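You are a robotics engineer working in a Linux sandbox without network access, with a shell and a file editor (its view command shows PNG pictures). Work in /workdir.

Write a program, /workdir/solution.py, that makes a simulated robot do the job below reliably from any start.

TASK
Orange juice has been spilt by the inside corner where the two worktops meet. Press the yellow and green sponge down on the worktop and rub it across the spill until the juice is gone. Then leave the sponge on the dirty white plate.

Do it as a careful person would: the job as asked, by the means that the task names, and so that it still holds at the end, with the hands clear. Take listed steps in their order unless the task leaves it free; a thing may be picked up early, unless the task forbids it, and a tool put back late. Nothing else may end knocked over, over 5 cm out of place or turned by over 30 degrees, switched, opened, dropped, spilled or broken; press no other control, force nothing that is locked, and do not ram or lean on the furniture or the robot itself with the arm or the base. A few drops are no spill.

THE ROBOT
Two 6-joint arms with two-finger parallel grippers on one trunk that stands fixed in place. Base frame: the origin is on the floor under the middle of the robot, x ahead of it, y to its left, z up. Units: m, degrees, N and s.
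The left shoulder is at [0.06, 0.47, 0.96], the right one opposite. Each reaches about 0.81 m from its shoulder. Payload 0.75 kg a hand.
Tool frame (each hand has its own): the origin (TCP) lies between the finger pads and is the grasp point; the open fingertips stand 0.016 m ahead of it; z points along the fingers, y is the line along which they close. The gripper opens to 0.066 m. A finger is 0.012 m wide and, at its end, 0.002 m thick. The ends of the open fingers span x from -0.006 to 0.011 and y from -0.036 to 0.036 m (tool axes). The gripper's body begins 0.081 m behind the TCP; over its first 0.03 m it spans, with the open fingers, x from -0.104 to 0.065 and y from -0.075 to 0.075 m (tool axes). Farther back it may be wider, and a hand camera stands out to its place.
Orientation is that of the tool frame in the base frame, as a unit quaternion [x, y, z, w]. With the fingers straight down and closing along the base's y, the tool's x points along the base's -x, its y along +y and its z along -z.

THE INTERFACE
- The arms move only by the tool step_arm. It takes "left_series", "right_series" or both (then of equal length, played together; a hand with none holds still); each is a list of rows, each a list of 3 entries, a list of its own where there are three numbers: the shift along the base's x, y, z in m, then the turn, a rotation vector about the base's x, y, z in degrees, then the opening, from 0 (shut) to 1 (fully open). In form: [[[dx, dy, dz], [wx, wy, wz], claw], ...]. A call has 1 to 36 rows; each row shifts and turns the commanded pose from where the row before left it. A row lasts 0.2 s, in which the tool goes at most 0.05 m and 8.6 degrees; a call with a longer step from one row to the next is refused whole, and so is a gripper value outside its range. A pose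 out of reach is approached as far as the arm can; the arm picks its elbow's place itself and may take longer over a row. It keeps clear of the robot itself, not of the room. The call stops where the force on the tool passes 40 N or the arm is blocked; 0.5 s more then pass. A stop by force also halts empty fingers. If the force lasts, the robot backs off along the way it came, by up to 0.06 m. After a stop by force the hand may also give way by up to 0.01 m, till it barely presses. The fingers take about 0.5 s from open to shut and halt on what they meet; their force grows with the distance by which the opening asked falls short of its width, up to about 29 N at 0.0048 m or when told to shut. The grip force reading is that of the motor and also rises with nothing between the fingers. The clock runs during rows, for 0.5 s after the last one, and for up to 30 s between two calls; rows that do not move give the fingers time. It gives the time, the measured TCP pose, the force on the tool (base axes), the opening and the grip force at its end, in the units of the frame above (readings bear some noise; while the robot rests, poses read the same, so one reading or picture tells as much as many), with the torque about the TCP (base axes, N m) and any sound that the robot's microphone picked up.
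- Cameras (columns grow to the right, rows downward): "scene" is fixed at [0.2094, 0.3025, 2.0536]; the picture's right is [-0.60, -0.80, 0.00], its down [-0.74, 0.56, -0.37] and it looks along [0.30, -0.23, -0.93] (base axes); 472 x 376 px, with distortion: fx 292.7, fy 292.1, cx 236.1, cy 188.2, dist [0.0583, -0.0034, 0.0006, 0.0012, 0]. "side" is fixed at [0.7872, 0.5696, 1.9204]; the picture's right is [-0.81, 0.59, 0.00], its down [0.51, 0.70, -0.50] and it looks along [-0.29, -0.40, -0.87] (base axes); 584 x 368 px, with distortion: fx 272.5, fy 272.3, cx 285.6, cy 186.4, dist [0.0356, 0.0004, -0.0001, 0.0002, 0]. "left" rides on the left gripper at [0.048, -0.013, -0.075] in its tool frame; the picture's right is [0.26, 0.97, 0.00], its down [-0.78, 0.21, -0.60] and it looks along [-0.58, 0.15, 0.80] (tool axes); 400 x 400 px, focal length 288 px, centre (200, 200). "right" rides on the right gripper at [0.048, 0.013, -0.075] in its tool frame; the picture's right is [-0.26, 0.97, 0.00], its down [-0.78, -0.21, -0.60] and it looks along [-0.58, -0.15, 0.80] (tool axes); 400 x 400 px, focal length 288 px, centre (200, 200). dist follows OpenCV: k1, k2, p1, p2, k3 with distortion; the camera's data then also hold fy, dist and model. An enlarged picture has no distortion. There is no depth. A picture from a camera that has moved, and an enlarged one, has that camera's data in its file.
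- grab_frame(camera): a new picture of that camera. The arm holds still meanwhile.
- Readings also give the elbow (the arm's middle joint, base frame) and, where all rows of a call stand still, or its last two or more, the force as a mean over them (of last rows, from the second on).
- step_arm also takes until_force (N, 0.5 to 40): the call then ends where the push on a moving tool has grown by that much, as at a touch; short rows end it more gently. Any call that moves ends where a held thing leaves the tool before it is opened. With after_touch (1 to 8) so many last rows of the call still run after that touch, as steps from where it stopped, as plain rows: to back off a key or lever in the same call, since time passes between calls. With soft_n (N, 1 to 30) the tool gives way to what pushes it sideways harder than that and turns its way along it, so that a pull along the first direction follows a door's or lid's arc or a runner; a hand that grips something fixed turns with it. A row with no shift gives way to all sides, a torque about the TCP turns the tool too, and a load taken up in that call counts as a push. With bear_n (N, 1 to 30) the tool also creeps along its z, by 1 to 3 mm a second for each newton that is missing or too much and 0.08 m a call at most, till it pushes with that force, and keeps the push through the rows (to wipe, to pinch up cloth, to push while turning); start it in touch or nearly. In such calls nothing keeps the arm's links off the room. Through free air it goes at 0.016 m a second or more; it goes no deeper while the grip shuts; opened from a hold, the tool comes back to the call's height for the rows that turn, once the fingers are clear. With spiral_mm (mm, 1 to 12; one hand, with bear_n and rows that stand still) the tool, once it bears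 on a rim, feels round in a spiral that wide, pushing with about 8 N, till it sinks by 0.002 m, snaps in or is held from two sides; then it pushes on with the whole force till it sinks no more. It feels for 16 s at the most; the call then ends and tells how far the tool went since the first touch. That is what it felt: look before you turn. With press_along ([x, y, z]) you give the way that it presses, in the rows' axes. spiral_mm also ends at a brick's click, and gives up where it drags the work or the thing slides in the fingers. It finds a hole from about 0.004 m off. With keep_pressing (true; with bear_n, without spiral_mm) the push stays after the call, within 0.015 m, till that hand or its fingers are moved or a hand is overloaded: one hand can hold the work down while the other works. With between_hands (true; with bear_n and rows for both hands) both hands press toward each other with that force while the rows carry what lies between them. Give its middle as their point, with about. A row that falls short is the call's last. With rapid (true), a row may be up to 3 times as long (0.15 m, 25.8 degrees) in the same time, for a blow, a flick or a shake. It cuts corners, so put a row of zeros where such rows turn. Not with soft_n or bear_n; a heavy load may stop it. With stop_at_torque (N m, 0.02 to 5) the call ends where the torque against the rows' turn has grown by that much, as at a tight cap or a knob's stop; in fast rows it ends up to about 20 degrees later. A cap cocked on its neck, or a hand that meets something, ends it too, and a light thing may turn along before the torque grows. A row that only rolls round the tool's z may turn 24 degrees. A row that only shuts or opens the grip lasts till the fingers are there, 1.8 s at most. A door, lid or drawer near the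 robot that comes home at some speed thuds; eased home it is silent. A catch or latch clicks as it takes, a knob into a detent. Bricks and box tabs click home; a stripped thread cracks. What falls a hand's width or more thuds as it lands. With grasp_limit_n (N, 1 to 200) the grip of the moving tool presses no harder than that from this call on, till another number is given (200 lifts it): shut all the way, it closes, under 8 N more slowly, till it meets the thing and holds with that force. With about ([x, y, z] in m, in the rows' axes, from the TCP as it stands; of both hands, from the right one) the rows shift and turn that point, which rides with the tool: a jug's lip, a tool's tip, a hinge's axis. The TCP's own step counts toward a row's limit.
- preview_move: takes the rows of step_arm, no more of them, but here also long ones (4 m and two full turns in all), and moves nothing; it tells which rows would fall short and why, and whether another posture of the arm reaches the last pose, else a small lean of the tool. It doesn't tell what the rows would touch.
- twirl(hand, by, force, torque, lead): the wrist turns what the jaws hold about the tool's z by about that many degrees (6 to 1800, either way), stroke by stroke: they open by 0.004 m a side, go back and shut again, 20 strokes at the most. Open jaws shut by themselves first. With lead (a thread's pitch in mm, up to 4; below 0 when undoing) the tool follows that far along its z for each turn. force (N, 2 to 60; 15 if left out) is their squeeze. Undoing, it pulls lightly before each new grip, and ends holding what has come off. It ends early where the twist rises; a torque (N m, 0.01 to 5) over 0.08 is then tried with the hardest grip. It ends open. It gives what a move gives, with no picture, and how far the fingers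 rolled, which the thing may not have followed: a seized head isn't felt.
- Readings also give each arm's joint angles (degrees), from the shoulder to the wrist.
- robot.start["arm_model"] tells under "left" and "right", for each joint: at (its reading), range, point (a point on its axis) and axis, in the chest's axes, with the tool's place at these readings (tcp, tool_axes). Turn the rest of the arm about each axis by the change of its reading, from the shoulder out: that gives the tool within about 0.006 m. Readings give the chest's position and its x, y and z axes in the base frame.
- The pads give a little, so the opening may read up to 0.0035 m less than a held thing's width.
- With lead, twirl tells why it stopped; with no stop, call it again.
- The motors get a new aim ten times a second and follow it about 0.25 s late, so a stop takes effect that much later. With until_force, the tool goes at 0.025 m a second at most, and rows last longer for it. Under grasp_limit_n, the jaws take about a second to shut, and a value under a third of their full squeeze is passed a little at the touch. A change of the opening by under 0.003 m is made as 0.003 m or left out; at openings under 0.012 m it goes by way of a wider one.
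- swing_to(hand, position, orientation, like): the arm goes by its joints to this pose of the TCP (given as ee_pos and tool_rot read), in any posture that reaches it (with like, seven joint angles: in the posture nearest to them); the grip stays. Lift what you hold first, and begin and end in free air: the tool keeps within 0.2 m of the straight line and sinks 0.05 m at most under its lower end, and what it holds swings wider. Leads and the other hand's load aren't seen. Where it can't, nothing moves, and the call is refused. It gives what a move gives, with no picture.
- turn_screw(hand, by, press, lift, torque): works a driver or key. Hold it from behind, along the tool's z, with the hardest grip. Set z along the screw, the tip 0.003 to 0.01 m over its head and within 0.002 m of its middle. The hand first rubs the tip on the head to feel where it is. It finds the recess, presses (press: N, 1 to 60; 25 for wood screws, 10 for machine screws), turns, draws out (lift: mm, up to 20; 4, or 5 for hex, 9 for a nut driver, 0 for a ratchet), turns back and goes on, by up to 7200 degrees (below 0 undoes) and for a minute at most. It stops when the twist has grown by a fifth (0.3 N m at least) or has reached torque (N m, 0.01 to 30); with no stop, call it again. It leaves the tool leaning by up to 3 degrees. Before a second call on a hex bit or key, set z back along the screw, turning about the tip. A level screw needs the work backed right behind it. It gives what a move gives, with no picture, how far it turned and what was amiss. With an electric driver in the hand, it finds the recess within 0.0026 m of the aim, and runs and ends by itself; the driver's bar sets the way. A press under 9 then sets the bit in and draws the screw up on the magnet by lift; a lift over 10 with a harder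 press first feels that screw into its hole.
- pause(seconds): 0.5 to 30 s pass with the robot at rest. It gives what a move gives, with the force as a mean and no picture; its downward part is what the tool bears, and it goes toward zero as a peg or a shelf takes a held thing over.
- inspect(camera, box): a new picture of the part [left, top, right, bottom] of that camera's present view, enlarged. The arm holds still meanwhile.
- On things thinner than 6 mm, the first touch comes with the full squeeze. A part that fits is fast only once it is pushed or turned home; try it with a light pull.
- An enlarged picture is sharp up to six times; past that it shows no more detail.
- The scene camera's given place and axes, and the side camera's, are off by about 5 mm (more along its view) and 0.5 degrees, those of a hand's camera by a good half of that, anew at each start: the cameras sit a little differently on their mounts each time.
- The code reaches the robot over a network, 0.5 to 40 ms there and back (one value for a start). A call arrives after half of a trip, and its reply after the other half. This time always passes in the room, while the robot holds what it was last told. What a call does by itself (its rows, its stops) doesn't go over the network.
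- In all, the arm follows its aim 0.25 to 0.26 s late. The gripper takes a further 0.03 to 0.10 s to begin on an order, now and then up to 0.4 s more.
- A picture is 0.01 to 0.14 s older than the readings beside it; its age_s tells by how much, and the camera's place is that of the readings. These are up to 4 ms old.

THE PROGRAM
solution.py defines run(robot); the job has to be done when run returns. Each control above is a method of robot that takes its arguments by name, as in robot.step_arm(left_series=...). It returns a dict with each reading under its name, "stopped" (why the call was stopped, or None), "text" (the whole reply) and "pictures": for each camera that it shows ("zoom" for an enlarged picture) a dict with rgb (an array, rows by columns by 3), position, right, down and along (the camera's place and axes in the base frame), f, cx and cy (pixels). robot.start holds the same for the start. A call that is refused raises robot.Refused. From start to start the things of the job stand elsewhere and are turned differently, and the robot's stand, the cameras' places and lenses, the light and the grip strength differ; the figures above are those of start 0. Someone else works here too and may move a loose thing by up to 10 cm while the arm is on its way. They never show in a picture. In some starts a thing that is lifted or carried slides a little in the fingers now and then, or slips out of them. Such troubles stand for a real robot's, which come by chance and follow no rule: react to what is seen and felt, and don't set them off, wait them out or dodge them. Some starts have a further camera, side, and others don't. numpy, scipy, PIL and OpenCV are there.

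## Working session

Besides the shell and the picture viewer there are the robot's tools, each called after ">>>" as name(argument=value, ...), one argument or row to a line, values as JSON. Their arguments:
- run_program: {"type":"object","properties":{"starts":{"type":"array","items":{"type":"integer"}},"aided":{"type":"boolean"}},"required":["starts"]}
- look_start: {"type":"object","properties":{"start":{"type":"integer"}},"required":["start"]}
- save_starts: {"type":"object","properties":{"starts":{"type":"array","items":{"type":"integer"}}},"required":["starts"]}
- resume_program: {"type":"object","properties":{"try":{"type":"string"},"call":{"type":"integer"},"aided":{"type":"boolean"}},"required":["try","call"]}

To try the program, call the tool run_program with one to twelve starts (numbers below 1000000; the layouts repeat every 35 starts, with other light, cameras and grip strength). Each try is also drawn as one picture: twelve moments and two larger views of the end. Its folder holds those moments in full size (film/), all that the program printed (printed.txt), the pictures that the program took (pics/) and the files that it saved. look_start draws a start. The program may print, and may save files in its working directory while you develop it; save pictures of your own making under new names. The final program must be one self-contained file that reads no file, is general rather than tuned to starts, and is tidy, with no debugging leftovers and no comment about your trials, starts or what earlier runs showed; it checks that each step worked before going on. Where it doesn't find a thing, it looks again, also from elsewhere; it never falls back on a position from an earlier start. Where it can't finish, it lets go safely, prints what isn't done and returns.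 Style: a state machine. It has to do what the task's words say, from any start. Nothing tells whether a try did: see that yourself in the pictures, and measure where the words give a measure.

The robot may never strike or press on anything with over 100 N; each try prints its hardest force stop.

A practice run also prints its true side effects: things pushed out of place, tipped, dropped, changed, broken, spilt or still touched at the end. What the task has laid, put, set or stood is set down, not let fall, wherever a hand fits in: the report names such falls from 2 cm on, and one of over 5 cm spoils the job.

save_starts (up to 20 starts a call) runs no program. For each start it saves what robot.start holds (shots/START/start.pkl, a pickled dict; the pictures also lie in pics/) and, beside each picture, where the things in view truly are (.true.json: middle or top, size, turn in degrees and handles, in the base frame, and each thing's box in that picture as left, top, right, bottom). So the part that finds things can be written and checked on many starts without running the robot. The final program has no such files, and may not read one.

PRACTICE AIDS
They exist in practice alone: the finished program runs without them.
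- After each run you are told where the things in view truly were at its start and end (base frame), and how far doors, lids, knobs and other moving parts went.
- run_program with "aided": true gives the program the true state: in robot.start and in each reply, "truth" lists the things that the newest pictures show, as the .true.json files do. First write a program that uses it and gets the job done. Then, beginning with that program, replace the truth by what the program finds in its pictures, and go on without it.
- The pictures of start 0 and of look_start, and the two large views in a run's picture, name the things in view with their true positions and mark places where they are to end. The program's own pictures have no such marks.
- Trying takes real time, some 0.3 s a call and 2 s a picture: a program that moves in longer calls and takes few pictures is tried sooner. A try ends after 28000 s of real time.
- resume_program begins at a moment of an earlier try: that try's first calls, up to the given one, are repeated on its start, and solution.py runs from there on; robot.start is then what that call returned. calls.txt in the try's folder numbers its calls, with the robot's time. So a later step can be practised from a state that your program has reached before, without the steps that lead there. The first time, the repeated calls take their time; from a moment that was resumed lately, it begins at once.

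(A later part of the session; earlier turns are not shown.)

View /workdir/dev/a.png

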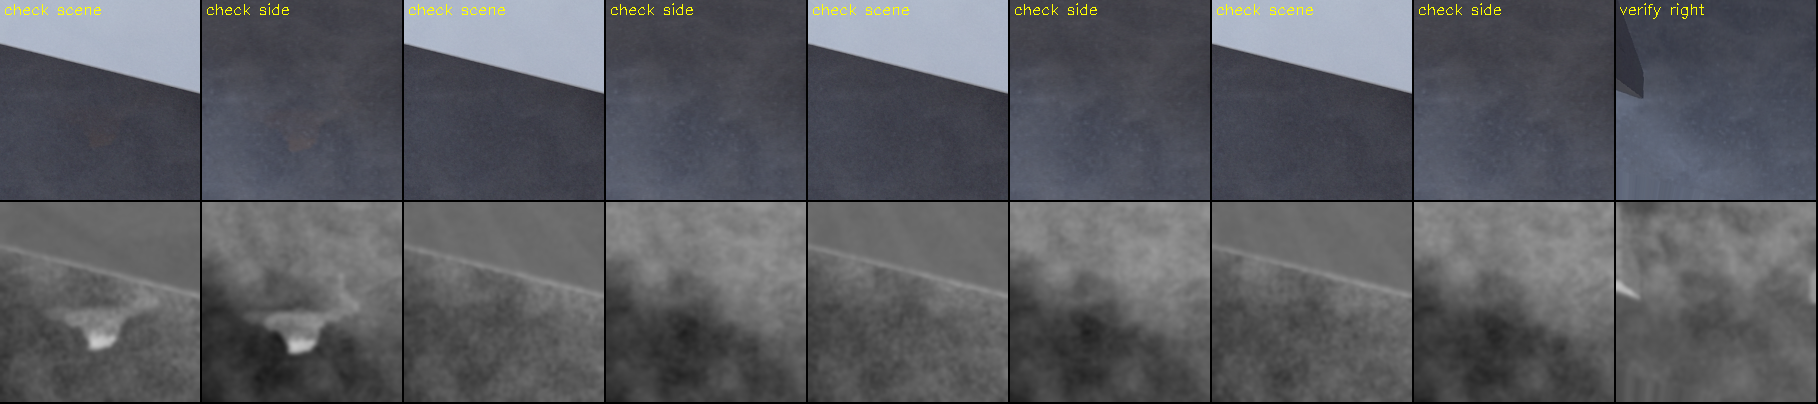

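View /workdir/runs/007_start2/film.png

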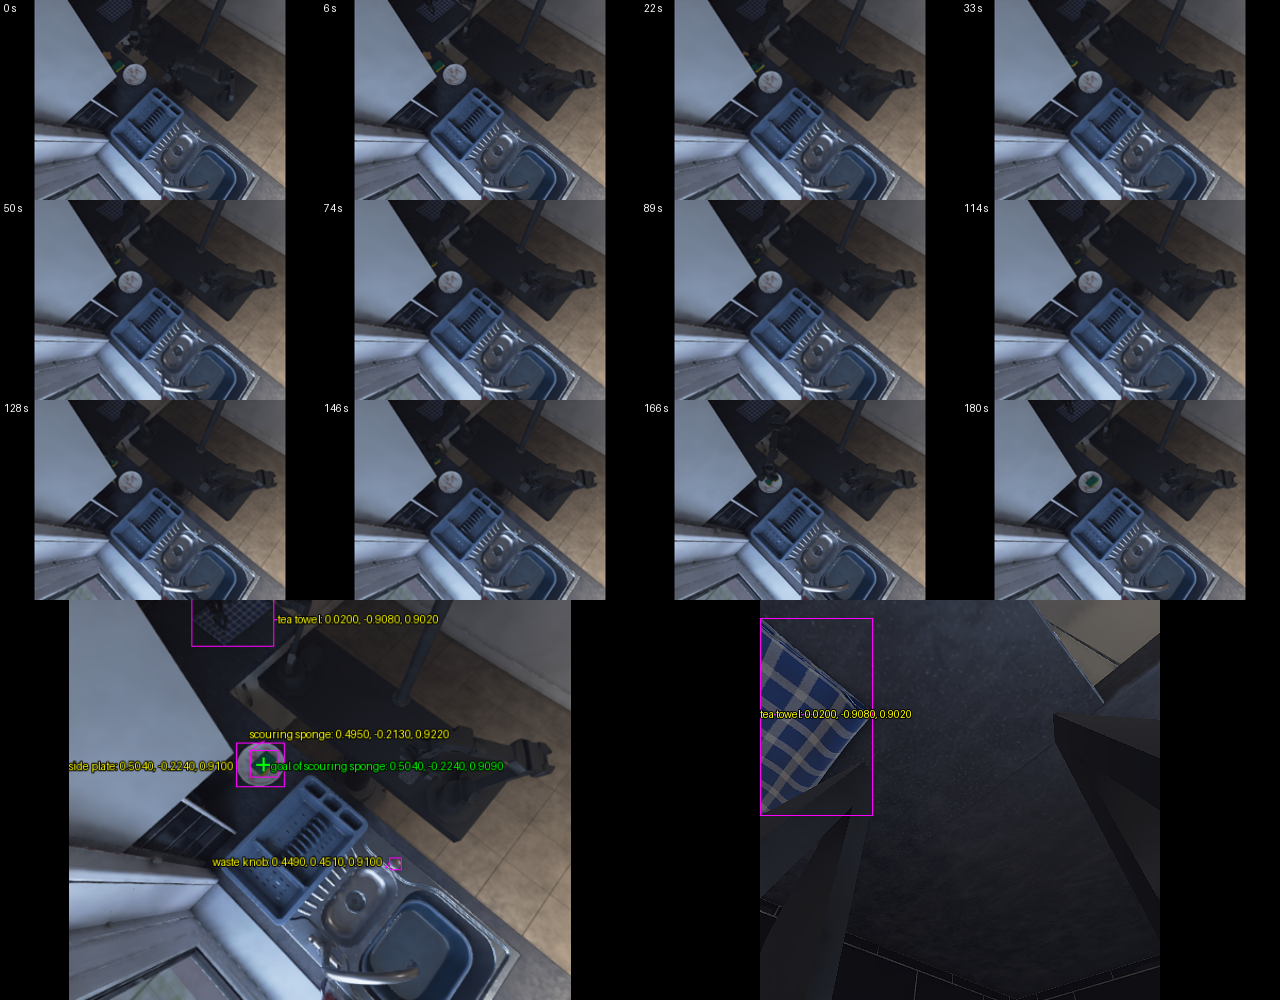

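```bash
cd /workdir; cat dev/main.py
```

```text
"""Wipe the spilt juice off the worktop with the sponge, then leave the sponge on the plate.

The right arm does the job. The fixed cameras find the things, the hand camera guides the
grasp, and a state machine (class Job) checks each step before it goes on to the next.
Lengths are in metres and angles in degrees, in the base frame unless said otherwise.
"""
import copy
from dataclasses import dataclass

import cv2
import numpy as np
from scipy.optimize import least_squares
from scipy.spatial.transform import Rotation

# The things.
WORKTOP = 0.90
SPONGE_SIZE = np.array([0.0935, 0.062, 0.0315])
SCOURER_THICKNESS = 0.0075
PLATE_RADIUS = 0.099
PLATE_RIM = WORKTOP + 0.019
PLATE_FLOOR = WORKTOP + 0.008

# The robot. A finger is given by its outline as the hand camera sees it, in the tool frame.
FINGERS_DOWN = Rotation.from_quat([0, 1, 0, 0])
FINGER_TIP = np.array([[x, y, 0.016] for x in (-0.0024, 0.0076) for y in (0.033, 0.035)])
FINGER_SHANK = np.array([[x, y, -0.004] for x in (-0.0093, 0.0029) for y in (0.0347, 0.0693)])
FULL_GAP = 0.066
MAX_ROWS = 36
SHOULDER = np.array([0.06, -0.47, 0.96])
REACH_MIDDLE, REACH_HALF = np.array([0.45, -0.42]), np.array([0.35, 0.52])
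PARK_RIGHT = np.array([0.20, -0.68, 1.12])
PARK_LEFT = np.array([0.22, 0.28, 1.15])
LOOKOUTS = [(0.24, y, 1.14) for y in (-0.62, -0.48, -0.34, -0.20)]

# The way of working.
LEAN = 15.0             # keeps the gripper's body away from what stands behind the sponge
GRIP_DEPTH = 0.0055     # of the TCP under the sponge's top
GRIP_CLAW = 0.3
TRAVEL_HEIGHT = WORKTOP + 0.10
STANDOFFS = [(0.085, 0.105), (0.04, 0.055), (0.012, 0.036), (0.0, 0.028)]  # behind, above
WIPE_HEADING = -90.0    # strokes run along the worktop and along the sponge's length
WIPE_FORCE = 5.0
WIPE_PACE = 0.02
LANE_PITCH = 0.03
STROKES_PER_LANE = 4
TRACE_LIMIT = 0.02
MAX_ROUNDS = 12


# ---------------------------------------------------------------- geometry

def turn_about_z(angle):
    return Rotation.from_euler("z", angle, degrees=True)


def tilt_rotation(tilt):
    return Rotation.from_rotvec([tilt[0], tilt[1], 0], degrees=True)


def heading_vector(heading):
    return np.array([np.cos(np.radians(heading)), np.sin(np.radians(heading))])


def at_height(xy, z):
    return np.array([xy[0], xy[1], z])


def hull_distance(corners, points):
    """Signed distance of picture points from the convex hull of the corners (outside: above 0)."""
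    hull = corners[cv2.convexHull(corners.astype(np.float32), returnPoints=False)[:, 0]]
    edges = np.roll(hull, -1, axis=0) - hull
    normals = np.stack([edges[:, 1], -edges[:, 0]], axis=1)
    normals /= np.linalg.norm(normals, axis=1, keepdims=True) + 1e-9
    return (points @ normals.T - (hull * normals).sum(axis=1)).max(axis=1)


def finger_corners(side, length=1.0):
    shank = FINGER_TIP + length * (FINGER_SHANK - FINGER_TIP)
    return np.vstack([FINGER_TIP, shank]) * [1, side, 1]


# ---------------------------------------------------------------- pictures

def morph(mask, operation, size):
    kernel = cv2.getStructuringElement(cv2.MORPH_ELLIPSE, (size, size))
    return cv2.morphologyEx(mask.astype(np.uint8), operation, kernel) > 0


def blobs(mask):
    """The connected parts of a mask, the largest first."""
    _, labels, stats, _ = cv2.connectedComponentsWithStats(mask.astype(np.uint8))
    return [labels == 1 + i for i in np.argsort(-stats[1:, cv2.CC_STAT_AREA])[:12]]


def outline(mask):
    contours, _ = cv2.findContours(mask.astype(np.uint8), cv2.RETR_EXTERNAL, cv2.CHAIN_APPROX_NONE)
    return max(contours, key=len)[:, 0]


def to_hsv(rgb, blur=0.7):
    smooth = cv2.GaussianBlur(rgb.astype(np.float32) / 255, (0, 0), blur)
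    return cv2.split(cv2.cvtColor(smooth, cv2.COLOR_RGB2HSV))


class View:
    """A picture and its camera. 'clear' marks the pixels that the fingers don't cover."""

    def __init__(self, picture):
        self.rgb = np.asarray(picture["rgb"])
        self.position = np.array(picture["position"], float)
        self.axes = np.array([picture["right"], picture["down"], picture["along"]], float)
        self.focal = np.array([picture["f"], picture.get("fy") or picture["f"]])
        self.centre = np.array([picture["cx"], picture["cy"]])
        self.dist = np.zeros(5) if picture.get("dist") is None else np.array(picture["dist"])
        self.clear = np.ones(self.rgb.shape[:2], bool)
        self.tcp = self.position

    def project(self, points):
        local = (np.asarray(points) - self.position) @ self.axes.T
        depth = np.maximum(local[..., 2], 1e-3)
        x, y = local[..., 0] / depth, local[..., 1] / depth
        k1, k2, p1, p2, k3 = self.dist
        r = np.minimum(x * x + y * y, 4.0)
        gain = 1 + r * (k1 + r * (k2 + r * k3))
        bent = [x * gain + 2 * p1 * x * y + p2 * (r + 2 * x * x),
                y * gain + 2 * p2 * x * y + p1 * (r + 2 * y * y)]
        return np.stack(bent, axis=-1) * self.focal + self.centre

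    def tilted(self, tilt):
        """This view of the hand camera, with the hand tilted about its TCP."""
        view, rotation = copy.copy(self), tilt_rotation(tilt)
        view.position = self.tcp + rotation.apply(self.position - self.tcp)
        view.axes = rotation.apply(self.axes)
        return view

    def shifted(self, shift):
        view = copy.copy(self)
        view.position = self.position + shift
        return view

    def box_round(self, point, radius):
        """The part of the picture that shows a ball round the point, or None."""
        half = radius * self.focal[0] / np.linalg.norm(point - self.position)
        middle, size = self.project(point), np.array(self.rgb.shape[1::-1])
        low, high = np.maximum(middle - half, 0), np.minimum(middle + half, size)
        return [int(v) for v in (*low, *high)] if (high - low > half).all() else None


class TopView:
    """A view redrawn as a map of a level plane: rows run along x, columns along y."""

    def __init__(self, view, middle, half, z, cell):
        self.cell = cell
        self.origin = np.asarray(middle[:2]) - half
        shape = np.round(2 * half * np.ones(2) / cell).astype(int)
        self.xy = self.origin + cell * np.moveaxis(np.indices(shape), 0, -1)
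        pixels = view.project(np.dstack([self.xy, np.full(shape, z)])) - 0.5
        pixels = np.clip(pixels, -10, 10000).astype(np.float32)
        self.rgb = cv2.remap(view.rgb.astype(np.float32), pixels, None, cv2.INTER_LINEAR,
                             borderMode=cv2.BORDER_REPLICATE)
        self.seen = cv2.remap(view.clear.astype(np.uint8), pixels, None, cv2.INTER_NEAREST) > 0

    def grown(self, mask, distance):
        return morph(mask, cv2.MORPH_DILATE, 2 * round(distance / self.cell) + 1)

    def area(self, mask):
        return mask.sum() * self.cell ** 2


# ---------------------------------------------------------------- the sponge

@dataclass
class Sponge:
    middle: np.ndarray
    heading: float
    size: np.ndarray    # length, width and height as it lies

    @property
    def top(self):
        return self.middle[2] + self.size[2] / 2

    def corners(self, layer=None):
        """The corners of the whole sponge, or of its top layer of the given thickness."""
        half = self.size / 2
        low = -half[2] if layer is None else half[2] - layer
        local = [[x, y, z] for x in (-half[0], half[0]) for y in (-half[1], half[1])
                 for z in (low, half[2])]
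        return self.middle + turn_about_z(self.heading).apply(local)


def sponge_masks(rgb, clear):
    """The sponge's green part and the whole of it, or None where it doesn't show."""
    hue, saturation, value = to_hsv(rgb)
    chroma = saturation * value
    vivid = clear & (hue > 38) & (hue < 190) & (saturation > 0.45) & (chroma > 0.05)
    greenish = vivid & (hue > 120)
    parts = blobs(morph(morph(vivid, cv2.MORPH_OPEN, 3), cv2.MORPH_CLOSE, 7))
    parts = [part for part in parts if (part & vivid).sum() >= 60]
    if not parts:
        return None
    core = max(parts, key=lambda part: (saturation * (1 + 3 * greenish))[part].sum()) & vivid
    main = core & greenish if (core & greenish).sum() > 0.3 * core.sum() else core
    coloured = (hue > 38) & (hue < 195) & (saturation > 0.35)
    coloured &= chroma > 0.45 * np.median(chroma[main])
    parts = blobs(morph(morph(coloured, cv2.MORPH_OPEN, 3), cv2.MORPH_CLOSE, 7))
    if not parts:
        return None
    whole = max(parts, key=lambda part: (part & core).sum())
    return morph(whole & coloured & (hue > 110), cv2.MORPH_CLOSE, 7), whole


def spot_sponge(view, middle=REACH_MIDDLE, half=REACH_HALF):
    """A rough place of the sponge from any camera: (merit, Sponge), or None."""
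    top = TopView(view, middle, half, WORKTOP + 0.8 * SPONGE_SIZE[2], 0.002)
    masks = sponge_masks(top.rgb, top.seen)
    if masks is None:
        return None
    green, whole = masks
    face = blobs(green)[0] if green.sum() > 0.4 * whole.sum() else whole
    share = top.area(face) / (SPONGE_SIZE[0] * SPONGE_SIZE[1])
    if not 0.3 < share < 3.0:
        return None
    centre, (a, b), angle = cv2.minAreaRect((1000 * top.xy[face]).astype(np.float32))
    heading = (angle + (90 if b > a else 0) + 90) % 180 - 90
    place = at_height(np.array(centre) / 1000, WORKTOP + SPONGE_SIZE[2] / 2)
    return min(share, 1 / share) + green.sum() / whole.sum(), Sponge(place, heading, SPONGE_SIZE)


def free_outline(view, mask):
    """Points of a mask's outline that lie neither at the picture's border nor at a finger."""
    points = outline(mask)
    inside = (points > 2).all(axis=1) & (points < np.array(mask.shape[::-1]) - 3).all(axis=1)
    return points[inside & view.clear[points[:, 1], points[:, 0]]][::2] + 0.5


def fit_sponge(view, guess, tilt, tilt_spread, height_spread):
    """Fit the sponge's box and the hand's tilt error to a picture of the hand camera.

    Returns (misfit in metres, Sponge, tilt), or None where too little of it shows.
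    """
    masks = sponge_masks(view.rgb, view.clear)
    if masks is None:
        return None
    green, whole = masks
    edges = [(None, free_outline(view, whole))]
    if len(edges[0][1]) < 30:
        return None
    if guess.size[2] == SPONGE_SIZE[2] and green.sum() > 0.55 * whole.sum():
        edges.append((SCOURER_THICKNESS, free_outline(view, blobs(green)[0])))
    pixel = np.linalg.norm(guess.middle - view.position) / view.focal[0]

    def sponge_of(p):
        return Sponge(guess.middle + p[:3] / 1000, guess.heading + p[3], guess.size)

    def misses(p):
        seen_from, sponge = view.tilted(tilt + p[4:]), sponge_of(p)
        return pixel * np.concatenate([
            hull_distance(seen_from.project(sponge.corners(layer)), points) + 0.5
            for layer, points in edges])

    def residuals(p):
        priors = [p[:2] / 50, [p[2] / 1000 / height_spread, p[3] / 50], p[4:] / tilt_spread]
        return np.concatenate([misses(p) / 0.0025, *priors])

    p = least_squares(residuals, np.zeros(6), loss="soft_l1", max_nfev=60).x
    return np.abs(misses(p)).mean(), sponge_of(p), tilt + p[4:]


# ---------------------------------------------------------------- the plate and the fingers

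def spot_plate(view, middle=REACH_MIDDLE, half=REACH_HALF):
    """The middle of the bright disc of the plate's size: (share of its rim seen, xy), or None."""
    top = TopView(view, middle, half, PLATE_RIM, 0.0025)
    light = np.log(cv2.GaussianBlur(top.rgb.max(axis=2), (0, 0), 1.5) + 8)
    slope = np.array(np.gradient(light)) * morph(top.seen, cv2.MORPH_ERODE, 5)
    slope /= np.maximum(np.hypot(*slope), 0.12)
    radius = PLATE_RADIUS / top.cell
    reach = int(radius) + 4
    offsets = np.indices((2 * reach + 1,) * 2) - reach
    distance = np.hypot(*offsets) + 1e-6
    ring = np.exp(-0.5 * (distance - radius) ** 2)
    inward = -offsets / distance * ring / ring.sum()
    score = sum(cv2.filter2D(s.astype(np.float32), -1, k.astype(np.float32),
                             borderType=cv2.BORDER_CONSTANT) for s, k in zip(slope, inward))
    best = np.unravel_index(score.argmax(), score.shape)
    if score[best] < 0.33:
        return None
    return score[best], top.xy[best]


def fit_camera_mount(view, tool):
    """How far the hand camera sits off its given place (tool axes), or None.

    The open fingertips have to show against the white plate.
    """
    light = cv2.GaussianBlur(view.rgb.max(axis=2).astype(np.float32), (0, 0), 0.7)
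    plate = outline(blobs(light > 0.62 * np.percentile(light, 90))[0])
    hull = cv2.convexHull(plate)
    notches = np.array([p + 0.5 for p in plate
                        if cv2.pointPolygonTest(hull, (float(p[0]), float(p[1])), True) > 5])
    if len(notches) == 0:
        return None
    fingers = []
    for side in (-1, 1):
        corners = view.tcp + tool.apply(finger_corners(side))
        tip = view.project(corners[:4].mean(axis=0))
        fingers.append((corners, notches[np.linalg.norm(notches - tip, axis=1) < 45]))
    if min(len(points) for _, points in fingers) < 35:
        return None

    def misses(shift):
        seen_from = view.shifted(tool.apply(shift / 1000))
        return np.concatenate([hull_distance(seen_from.project(corners), points) - 0.5
                               for corners, points in fingers])

    shift = least_squares(misses, np.zeros(3), loss="soft_l1").x
    if np.abs(misses(shift)).mean() > 1.5 or np.linalg.norm(shift) > 12:
        return None
    return shift / 1000


# ---------------------------------------------------------------- the juice

def spot_spill(view, middle=REACH_MIDDLE, half=REACH_HALF):
    """The orange patch on the dark worktop: (merit, its points as rows of xy), or None."""
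    top = TopView(view, middle, half, WORKTOP, 0.002)
    hue, saturation, value = to_hsv(top.rgb, 1.0)
    orange = top.seen & (hue > 12) & (hue < 39) & (saturation > 0.2) & (value > 0.13)
    found = []
    for patch in blobs(morph(orange, cv2.MORPH_OPEN, 5)):
        if not 0.0008 < top.area(patch) < 0.03:
            continue
        around = top.grown(patch, 0.02) & ~top.grown(patch, 0.01)
        level = np.median(value[patch])
        dark_around = np.mean((value[around] < 0.6 * level) & top.seen[around])
        spread = np.linalg.eigvalsh(np.cov(top.xy[patch].T))
        plumpness = np.sqrt(spread[0] / spread[1])
        strength = np.median(saturation[patch])
        if dark_around > 0.5 and plumpness > 0.35 and strength > 0.24:
            merit = dark_around * plumpness * strength * min(1.0, top.area(patch) / 0.004)
            found.append((merit, top.xy[patch]))
    return max(found, key=lambda f: f[0], default=None)


def best_of(findings):
    findings = [f for f in findings if f is not None]
    return max(findings, key=lambda f: f[0])[1] if findings else None


# ---------------------------------------------------------------- the arm

class Dropped(Exception):
    """The sponge has left the fingers."""


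class Blocked(Exception):
    """The arm has met something, or doesn't get where it is sent."""


class Hand:
    """The right arm with its gripper and camera."""

    def __init__(self, robot):
        self.robot = robot
        self.reading = robot.start
        self.claw = 1.0
        self.carrying = False
        self.mount = np.zeros(3)    # error of the camera's place on the gripper
        self.tilt = np.zeros(2)     # true tilt of the hand less its reading, about x and y

    @property
    def position(self):
        return np.array(self.reading["right_ee_pos"])

    @property
    def rotation(self):
        return Rotation.from_quat(self.reading["right_tool_rot"])

    def attitude(self, heading, lean=LEAN, tilt=None):
        """The reading at which the fingers truly point down, leaning ahead along the heading."""
        wanted = turn_about_z(heading) * Rotation.from_euler("y", -lean, degrees=True) * FINGERS_DOWN
        return tilt_rotation(self.tilt if tilt is None else tilt).inv() * wanted

    def rows(self, shift, turn=(0, 0, 0), pace=0.03, count=None):
        shift, turn = np.asarray(shift, float), np.asarray(turn, float)
        count = count or int(max(1, np.ceil(np.linalg.norm(shift) / pace),
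                                 np.ceil(np.linalg.norm(turn) / 7)))
        return [[(shift / count).tolist(), (turn / count).tolist(), self.claw]] * count

    def play(self, rows, **options):
        """Play the rows. Returns whether they all ran."""
        for first in range(0, len(rows), MAX_ROWS):
            self.reading = self.robot.step_arm(right_series=rows[first:first + MAX_ROWS], **options)
            stopped = self.reading["stopped"]
            if self.carrying and not self.feels_sponge():
                raise Dropped
            if stopped and "left the tool" not in stopped:
                raise Blocked(stopped)
            if stopped:
                return False
        return True

    def move(self, position, rotation=None, pace=0.03, tolerance=0.006, tries=3):
        """Go to a pose, and make up for what the soft joints leave of the way."""
        rotation = self.rotation if rotation is None else rotation
        for _ in range(tries):
            shift = position - self.position
            turn = (rotation * self.rotation.inv()).as_rotvec(degrees=True)
            if np.linalg.norm(shift) < tolerance and np.linalg.norm(turn) < 2:
                return
            self.play(self.rows(shift, turn, pace))
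        if np.linalg.norm(position - self.position) > 0.03:
            raise Blocked("a pose is out of reach")

    def rise_to(self, z, pace=0.02):
        if self.position[2] < z - 0.006:
            self.move(at_height(self.position, z), pace=pace)

    def travel(self, position, rotation):
        """Go to a pose with the empty hand, over the things on the worktop."""
        self.rise_to(TRAVEL_HEIGHT)
        self.move(position, rotation, tolerance=0.015)

    def set_claw(self, claw, steps=1):
        openings = np.linspace(self.claw, claw, steps + 1)[1:]
        self.claw = claw
        rows = [[[0, 0, 0], [0, 0, 0], float(opening)] for opening in openings]
        still = self.rows((0, 0, 0), count=2)
        if not self.play(rows + still):
            self.play(still)

    def feels_sponge(self):
        return (self.reading["right_gripper_force"] > 3
                and self.reading["right_finger_gap"] > self.claw * FULL_GAP + 0.0005)

    def look(self):
        """A picture of the hand camera, with the open fingers masked."""
        view = View(self.robot.grab_frame(camera="right")["pictures"]["right"])
        view = view.shifted(self.rotation.apply(self.mount))
        view.tcp = self.position
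        fingers = np.zeros(view.clear.shape, np.uint8)
        for side in (-1, 1):
            pixels = view.project(view.tcp + self.rotation.apply(finger_corners(side, 4.0)))
            cv2.fillConvexPoly(fingers, cv2.convexHull(pixels.astype(np.int32)), 1)
        view.clear = ~morph(fingers, cv2.MORPH_DILATE, 19)
        return view
```

```bash
cd /workdir; cat dev/job.py; echo ------; cat dev/hooks.py; echo ------; cat dev/mk.sh; echo -----; cat dev/common.py; echo ----; cat dev/vl.py; echo ----; cat dev/tr.py; ls runs
```

```text
# ---------------------------------------------------------------- the job

class GiveUp(Exception):
    """The job can't be finished."""


class Job:
    """The state machine. Each state is a method that returns the next state, or None at the end."""

    MAX_VISITS = {"survey": 8, "align": 12, "wipe": MAX_ROUNDS + 4, "place": 6, "recover": 6}

    def __init__(self, robot):
        self.robot = robot
        self.hand = Hand(robot)
        self.cameras = [name for name in ("scene", "side") if name in robot.start["pictures"]]
        self.sponge = self.plate = self.spill = None
        self.spill_view = None      # the hand camera's picture of the untouched spill
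        self.spill_in = {}          # the spill as each fixed camera places it
        self.bias = {}              # what to add to each fixed camera's places
        self.dirty = None           # the points that are still to be wiped
        self.level_known = False
        self.hold_height = None     # of the TCP over the underside of the held sponge
        self.clean = self.placed = False

    def run(self):
        state, visits = self.begin, {}
        try:
            while state is not None:
                name = state.__name__
                visits[name] = visits.get(name, 0) + 1
                if visits[name] > self.MAX_VISITS.get(name, 30):
                    raise GiveUp(f"too many tries at the step '{name}'")
                try:
                    state = state()
                except Dropped:
                    print("The sponge slipped out of the fingers.")
                    self.hand.carrying = False
                    state = self.recover
                except (Blocked, self.robot.Refused) as trouble:
                    print(f"The arm was held up: {trouble}")
                    state = self.recover
        except GiveUp as reason:
            self.give_up(reason)

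    # ---- looking

    def fixed_view(self, camera):
        return View(self.robot.grab_frame(camera=camera)["pictures"][camera])

    def close_up(self, camera, xy, radius):
        """An enlarged picture of a place on the worktop, or None where it is out of view."""
        box = View(self.robot.start["pictures"][camera]).box_round(at_height(xy, WORKTOP), radius)
        if box is None:
            return None
        return View(self.robot.inspect(camera=camera, box=box)["pictures"]["zoom"])

    def corrected_views(self):
        return [self.fixed_view(c).shifted(at_height(self.bias.get(c, (0, 0)), 0))
                for c in self.cameras]

    def look_down_at(self, xy, height):
        self.hand.travel(at_height(xy - [0.05, 0], WORKTOP + height), self.hand.attitude(0, 0))
        return self.hand.look()

    # ---- states

    def begin(self):
        """Take the left arm out of the way."""
        shift = PARK_LEFT - self.robot.start["left_ee_pos"]
        self.robot.step_arm(left_series=self.hand.rows(shift))
        return self.survey

    def survey(self):
        """Find the things with the arm out of view; look round with the hand for any that is missing."""
        hand = self.hand
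        hand.travel(PARK_RIGHT, hand.attitude(-30, 0))
        views, lookouts = self.corrected_views(), list(LOOKOUTS)
        while True:
            self.sponge = best_of(map(spot_sponge, views))
            self.plate = best_of(map(spot_plate, views))
            spill = self.spill if self.spill_view else best_of(map(spot_spill, views))
            missing = [name for name, thing in
                       (("sponge", self.sponge), ("plate", self.plate), ("spill", spill))
                       if thing is None]
            if not missing:
                break
            if not lookouts:
                raise GiveUp("not found: " + ", ".join(missing))
            hand.travel(np.array(lookouts.pop(0)), hand.attitude(0, 0))
            views.append(hand.look().tilted(hand.tilt))
        if self.spill_view:
            return self.align
        self.spill = spill
        for camera in self.cameras:
            view = self.close_up(camera, spill.mean(axis=0), 0.13)
            found = view and spot_spill(view, spill.mean(axis=0), 0.12)
            if found:
                self.spill_in[camera] = found[1]
        return self.calibrate

    def calibrate(self):
        """See the fingertips against the plate, to learn where the hand camera really sits."""
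        for aside, height in ((0.012, 0.10), (0.0, 0.085), (0.025, 0.085)):
            view = self.look_down_at(self.plate - [0.01, aside], height)
            mount = fit_camera_mount(view, self.hand.rotation)
            if mount is not None:
                self.hand.mount = self.hand.mount + mount
                break
            found = spot_plate(view, self.plate, 0.25)
            self.plate = found[1] if found else self.plate
        return self.view_spill

    def view_spill(self):
        """Confirm the spill from close by."""
        middle = self.spill.mean(axis=0)
        view = self.look_down_at(middle, 0.15)
        if spot_spill(view, middle, 0.14) is None:
            return self.survey
        self.spill_view = view
        return self.align

    def align(self):
        """Bring the open fingers over the sponge in stages, with a new look at each."""
        hand, sponge, tilt = self.hand, self.sponge, self.hand.tilt
        hand.rise_to(TRAVEL_HEIGHT)
        stage = 0
        for _ in range(len(STANDOFFS) + 6):
            behind, above = STANDOFFS[stage]
            last = stage == len(STANDOFFS) - 1
            place = at_height(sponge.middle[:2] - behind * heading_vector(sponge.heading),
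                              sponge.top + above)
            hand.move(place, hand.attitude(sponge.heading, tilt=tilt), pace=0.02,
                      tolerance=0.001 if last else 0.008, tries=2)
            seen = self.measure_sponge(hand.look(), sponge, tilt, stage == 0)
            if seen is None:
                return self.survey
            jump = np.linalg.norm(seen[0].middle - sponge.middle)
            turned = abs(seen[0].heading - sponge.heading)
            sponge, tilt = seen
            aside = (sponge.middle - hand.position)[:2] @ heading_vector(sponge.heading + 90)
            if jump > (0.03 if stage == 0 else 0.015) or turned > 15:
                hand.rise_to(TRAVEL_HEIGHT)
                stage = 0
            elif not last:
                stage += 1
            elif abs(aside) < 0.0012:
                self.sponge = sponge
                if not self.level_known:
                    self.learn_level(tilt)
                return self.grasp
        return self.survey

    def measure_sponge(self, view, guess, tilt, afresh):
        """The sponge's pose and the hand's tilt error from one picture, or None."""
        guesses = [guess]
        if afresh:
            found = spot_sponge(view.tilted(tilt), guess.middle, 0.16)
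            if found is None:
                return None
            upright = SPONGE_SIZE[[0, 2, 1]]
            guesses = [Sponge(at_height(found[1].middle, WORKTOP + size[2] / 2),
                              found[1].heading, size) for size in (SPONGE_SIZE, upright)]
        fits = [fit_sponge(view, g, tilt, 4.0 if afresh else 1.5, 0.005 if afresh else 0.004)
                for g in guesses]
        fits = [fit for fit in fits if fit is not None and fit[0] < 0.0015]
        return min(fits, key=lambda fit: fit[0])[1:] if fits else None

    def learn_level(self, tilt):
        """With the hand's tilt error known, map the spill and tie the fixed cameras to it."""
        self.hand.tilt, self.level_known = tilt, True
        found = spot_spill(self.spill_view.tilted(tilt), self.spill.mean(axis=0), 0.14)
        if found:
            self.spill = found[1]
        self.dirty = self.spill
        for camera, points in self.spill_in.items():
            if 0.8 < len(points) / len(self.spill) < 1.25:
                self.bias[camera] = self.spill.mean(axis=0) - points.mean(axis=0)

    def grasp(self):
        """Go down round the sponge, pinch it deep and lift it a little."""
        hand, sponge = self.hand, self.sponge
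        place = at_height(hand.position, sponge.top - GRIP_DEPTH)
        hand.play(hand.rows(place - hand.position, pace=0.008))
        for _ in range(3):
            if hand.position[2] - place[2] < 0.001:
                break
            hand.play(hand.rows([0, 0, place[2] - hand.position[2]]))
        hand.look()
        hand.set_claw(GRIP_CLAW)
        if not hand.feels_sponge():
            return self.recover
        self.hold_height = hand.position[2] - (sponge.top - sponge.size[2])
        hand.carrying = True
        hand.rise_to(WORKTOP + self.hold_height + 0.03)
        hand.look()
        return self.place if self.clean else self.wipe

    def carry(self, xy, heading, clearance):
        self.hand.rise_to(WORKTOP + self.hold_height + clearance)
        self.hand.move(at_height(xy, WORKTOP + self.hold_height + clearance),
                       self.hand.attitude(heading), pace=0.025)

    def strokes(self):
        """The corners of a zigzag that rubs every dirty point with the sponge's underside."""
        low, high = self.dirty.min(axis=0), self.dirty.max(axis=0)
        middle = (low + high) / 2
        spread = max(0.0, (high[0] - low[0]) / 2 - (self.sponge.size[1] / 2 - 0.014))
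        lanes = middle[0] + np.linspace(spread, -spread, 1 + int(np.ceil(2 * spread / LANE_PITCH)))
        ends = [high[1] + 0.03, low[1] - 0.03]
        return [np.array([x, ends[i % 2]]) for x in lanes for i in range(STROKES_PER_LANE + 1)]

    def wipe(self):
        """Press the sponge on the worktop and rub it to and fro across the juice."""
        hand, corners = self.hand, self.strokes()
        self.carry(corners[0], WIPE_HEADING, 0.025)
        hand.move(at_height(corners[0], WORKTOP + self.hold_height + 0.002), pace=0.008,
                  tolerance=0.005, tries=2)
        rows = hand.rows((0, 0, 0), count=3)
        for start, end in zip(corners, corners[1:]):
            rows += hand.rows(at_height(end - start, 0), pace=WIPE_PACE)
        hand.play(rows, bear_n=WIPE_FORCE, press_along=[0, 0, -1])
        return self.check

    def check(self):
        """Take the sponge aside and look for traces of juice."""
        middle = self.spill.mean(axis=0)
        self.carry(np.array([middle[0], self.spill[:, 1].min() - 0.10]), WIPE_HEADING, 0.02)
        for camera, points in self.spill_in.items():
            self.close_up(camera, points.mean(axis=0), 0.13)
        self.hand.look()
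        self.rounds = getattr(self, "rounds", 0) + 1
        self.clean = self.rounds >= 4
        return self.place if self.clean else self.wipe

    def place(self):
        """Set the sponge down in the middle of the plate and draw the hand out."""
        hand = self.hand
        clearance = PLATE_RIM - WORKTOP + 0.022
        for _ in range(4):
            plate = best_of(map(spot_plate, self.corrected_views()))
            self.plate = self.plate if plate is None else plate
            if np.linalg.norm(self.plate - hand.position[:2]) < 0.015:
                break
            self.carry(self.plate, 0, clearance)
        hand.move(at_height(self.plate, PLATE_FLOOR + self.hold_height), pace=0.008,
                  tolerance=0.003)
        self.let_go()
        return self.verify

    def let_go(self):
        self.hand.carrying = False
        self.hand.set_claw(1.0, steps=5)
        self.hand.rise_to(TRAVEL_HEIGHT, pace=0.01)

    def verify(self):
        self.look_down_at(self.plate, 0.15)
        self.look_down_at(self.spill.mean(axis=0), 0.15)
        self.hand.travel(PARK_RIGHT, self.hand.attitude(-30, 0))
        return None

    def recover(self):
        self.let_go()
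        return self.survey

    def give_up(self, reason):
        print("Giving up:", reason)


def run(robot):
    Job(robot).run()
------


# ======== development logging (not part of the final program)
import pickle, functools
np.set_printoptions(precision=4, suppress=True, linewidth=200)
LOG = []
class Spy:
    def __init__(s, r): s.r = r; s.start = r.start; s.Refused = r.Refused; s.job = None; s.tag = 'start'
    def note(s, kind, k, r):
        h = s.job.hand
        if kind == 'step_arm':
            rows = k.get('right_series')
            if rows:
                d = np.sum([x[0] for x in rows], axis=0)
                print(f"  . t{r['time']:.1f} n{len(rows)} d{d.round(4)} c{rows[-1][2]:.2f} p{r['right_ee_pos']} F{r['right_force']} gap {r['right_finger_gap']} gf {r['right_gripper_force']}", 'BEAR' if 'bear_n' in k else '', (r['stopped'] or '')[:90], [l for l in r['text'].split('\n') if 'sound' in l or 'heard' in l] or '')
        else:
            cam = k['camera']; p = r['pictures']['zoom' if kind == 'inspect' else cam]
            LOG.append(dict(tag=s.tag + ' ' + cam, cam=cam, zoom=kind == 'inspect', pic=p, truth=r.get('truth'), pos=h.position, rot=h.rotation.as_quat(), mount=h.mount.copy(), tilt=h.tilt.copy(), reading={a: b for a, b in h.reading.items() if a not in ('pictures', 'truth', 'arm_model')}, spill=s.job.spill, spill_in=dict(s.job.spill_in)))
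            t = [x for x in r.get('truth') or [] if 'sponge' in x['name']]
            if t: print(f"  . pic {len(LOG)-1} true sponge", t[0]['centre'], t[0]['top_z'])
        return r
    def step_arm(s, **k): return s.note('step_arm', k, s.r.step_arm(**k))
    def grab_frame(s, **k): return s.note('grab', k, s.r.grab_frame(**k))
    def inspect(s, **k): return s.note('inspect', k, s.r.inspect(**k))
def _wrap(name):
    f = getattr(Job, name)
    @functools.wraps(f)
    def g(self):
        self.robot.tag = name; print(f"== {name} t{self.hand.reading['time']} pic {len(LOG)}"); return f(self)
    setattr(Job, name, g)
for _n in ('survey', 'calibrate', 'view_spill', 'align', 'grasp', 'wipe', 'check', 'place', 'verify', 'recover', 'finish', 'regrip'):
    if hasattr(Job, _n): _wrap(_n)
def _show(name, fmt):
    f = globals().get(name)
    if f is None: return
    def g(*a, **k):
        r = f(*a, **k); print('  ' + name, None if r is None else fmt(r)); return r
    globals()[name] = g
_show('fit_sponge', lambda r: f"misfit {r[0]*1000:.2f} at {r[1].middle} h {r[1].heading:.1f} z{r[1].size[2]} tilt {r[2].round(1)}")
_show('fit_camera_mount', lambda r: r)
_show('spot_plate', lambda r: f"{r[0]:.2f} {r[1]}")
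_show('spot_spill', lambda r: f"{r[0]:.2f} {r[1].mean(0)} n{len(r[1])}")
def run(robot):
    import io, contextlib, sys, traceback
    spy = Spy(robot); job = Job(spy); spy.job = job
    with open('log.txt', 'w') as fh, contextlib.redirect_stdout(fh):
        try: job.run()
        except Exception: traceback.print_exc(file=fh); raise
        finally: pickle.dump(LOG, open('log.pkl', 'wb'))
------
cd /workdir; cat dev/main.py dev/job.py "$@" > solution.py; python3 -c "import ast;ast.parse(open('solution.py').read())"
-----
import pickle, json, numpy as np, cv2
def load(s):
    d=pickle.load(open(f'/workdir/shots/{s}/start.pkl','rb'))
    t=json.load(open(f'/workdir/shots/{s}/pics/000_scene.true.json'))['things']
    return d,{x['name']:x for x in t}
def proj(p,P):
    P=np.asarray(P,float)-np.asarray(p['position'])
    x=P@np.asarray(p['right']); y=P@np.asarray(p['down']); z=P@np.asarray(p['along'])
    z=np.where(z>1e-3,z,np.nan)
    x=x/z;y=y/z
    if p.get('dist') is not None:
        k1,k2,p1,p2,k3=p['dist']; r=x*x+y*y; g=1+k1*r+k2*r*r+k3*r**3
        x,y=x*g+2*p1*x*y+p2*(r+2*x*x), y*g+p1*(r+2*y*y)+2*p2*x*y
    return np.stack([p['f']*x+p['cx'],p.get('fy',p['f'])*y+p['cy']],-1)
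def ortho(p,x0,x1,y0,y1,z,res=0.002):
    # up = +x, left = +y
    xs=np.arange(x1,x0,-res); ys=np.arange(y1,y0,-res)
    X,Y=np.meshgrid(xs,ys,indexing='ij')
    uv=np.nan_to_num(proj(p,np.stack([X,Y,np.full_like(X,z)],-1)),nan=-10).astype(np.float32)-0.5
    return cv2.remap(p['rgb'],uv[...,0],uv[...,1],cv2.INTER_CUBIC)
def gam(im,g=0.6): return (255*(im/255.)**g).astype(np.uint8)
def save(fn,im): cv2.imwrite(fn,im[...,::-1])
def tile(ims,n):
    h=max(i.shape[0] for i in ims); w=max(i.shape[1] for i in ims)
    r=(len(ims)+n-1)//n; o=np.zeros((r*(h+2),n*(w+2),3),np.uint8)
    for k,i in enumerate(ims): o[(k//n)*(h+2):(k//n)*(h+2)+i.shape[0],(k%n)*(w+2):(k%n)*(w+2)+i.shape[1]]=i
    return o
def lab(im,t):
    im=np.ascontiguousarray(im); cv2.putText(im,str(t),(3,14),0,0.5,(255,255,0),1); return im
----
import sys; sys.path.insert(0,'/workdir/dev')
from common import *
L=pickle.load(open(sys.argv[1]+'/log.pkl','rb'))
idx=[int(i) for i in sys.argv[3:]] or range(len(L))
def rs(im,h=300):
    s=h/max(im.shape[:2]); return cv2.resize(im,None,fx=s,fy=s,interpolation=cv2.INTER_AREA)
save('/workdir/dev/a.png',tile([lab(gam(rs(L[i]['pic']['rgb'],330)),f"{i} {L[i]['tag']}") for i in idx],int(sys.argv[2])))
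----
import sys; sys.path.insert(0,'/workdir/dev')
from main import *
import common as C, pickle
def maps(e):
    v=View(e['pic']); pts=e['spill_in'].get(e['cam'],e['spill'])
    if e['cam']=='right':
        v=v.shifted(Rotation.from_quat(e['rot']).apply(e['mount'])); v.tcp=e['pos']; v=v.tilted(e['tilt'])
    t=TopView(v,pts.mean(0),0.1,WORKTOP,0.001)
    f=cv2.GaussianBlur(t.rgb,(0,0),2); d=(f[...,0]-f[...,2])/(f[...,0]+f[...,2]+4)
    return C.lab(C.gam(np.clip(t.rgb,0,255))[::-1,::-1],e['tag']),np.repeat(np.clip((d-np.median(d))*1000+100,0,255).astype(np.uint8)[::-1,::-1,None],3,2)
if __name__=='__main__':
    L=pickle.load(open(sys.argv[1]+'/log.pkl','rb'))
    es=[e for e in L if (e['tag'].startswith('check') and e['zoom'])]+[e for e in L if e['tag'].startswith('verify')][1:2]
    m=[maps(e) for e in es]; C.save('/workdir/dev/a.png',C.tile([a for a,b in m]+[b for a,b in m],len(m)))
003_start2
004_start2
005_start2
006_start0
006_start1
006_start15
006_start22
006_start25
006_start27
006_start29
006_start3
006_start34
006_start5
006_start6
006_start7
007_start2
```

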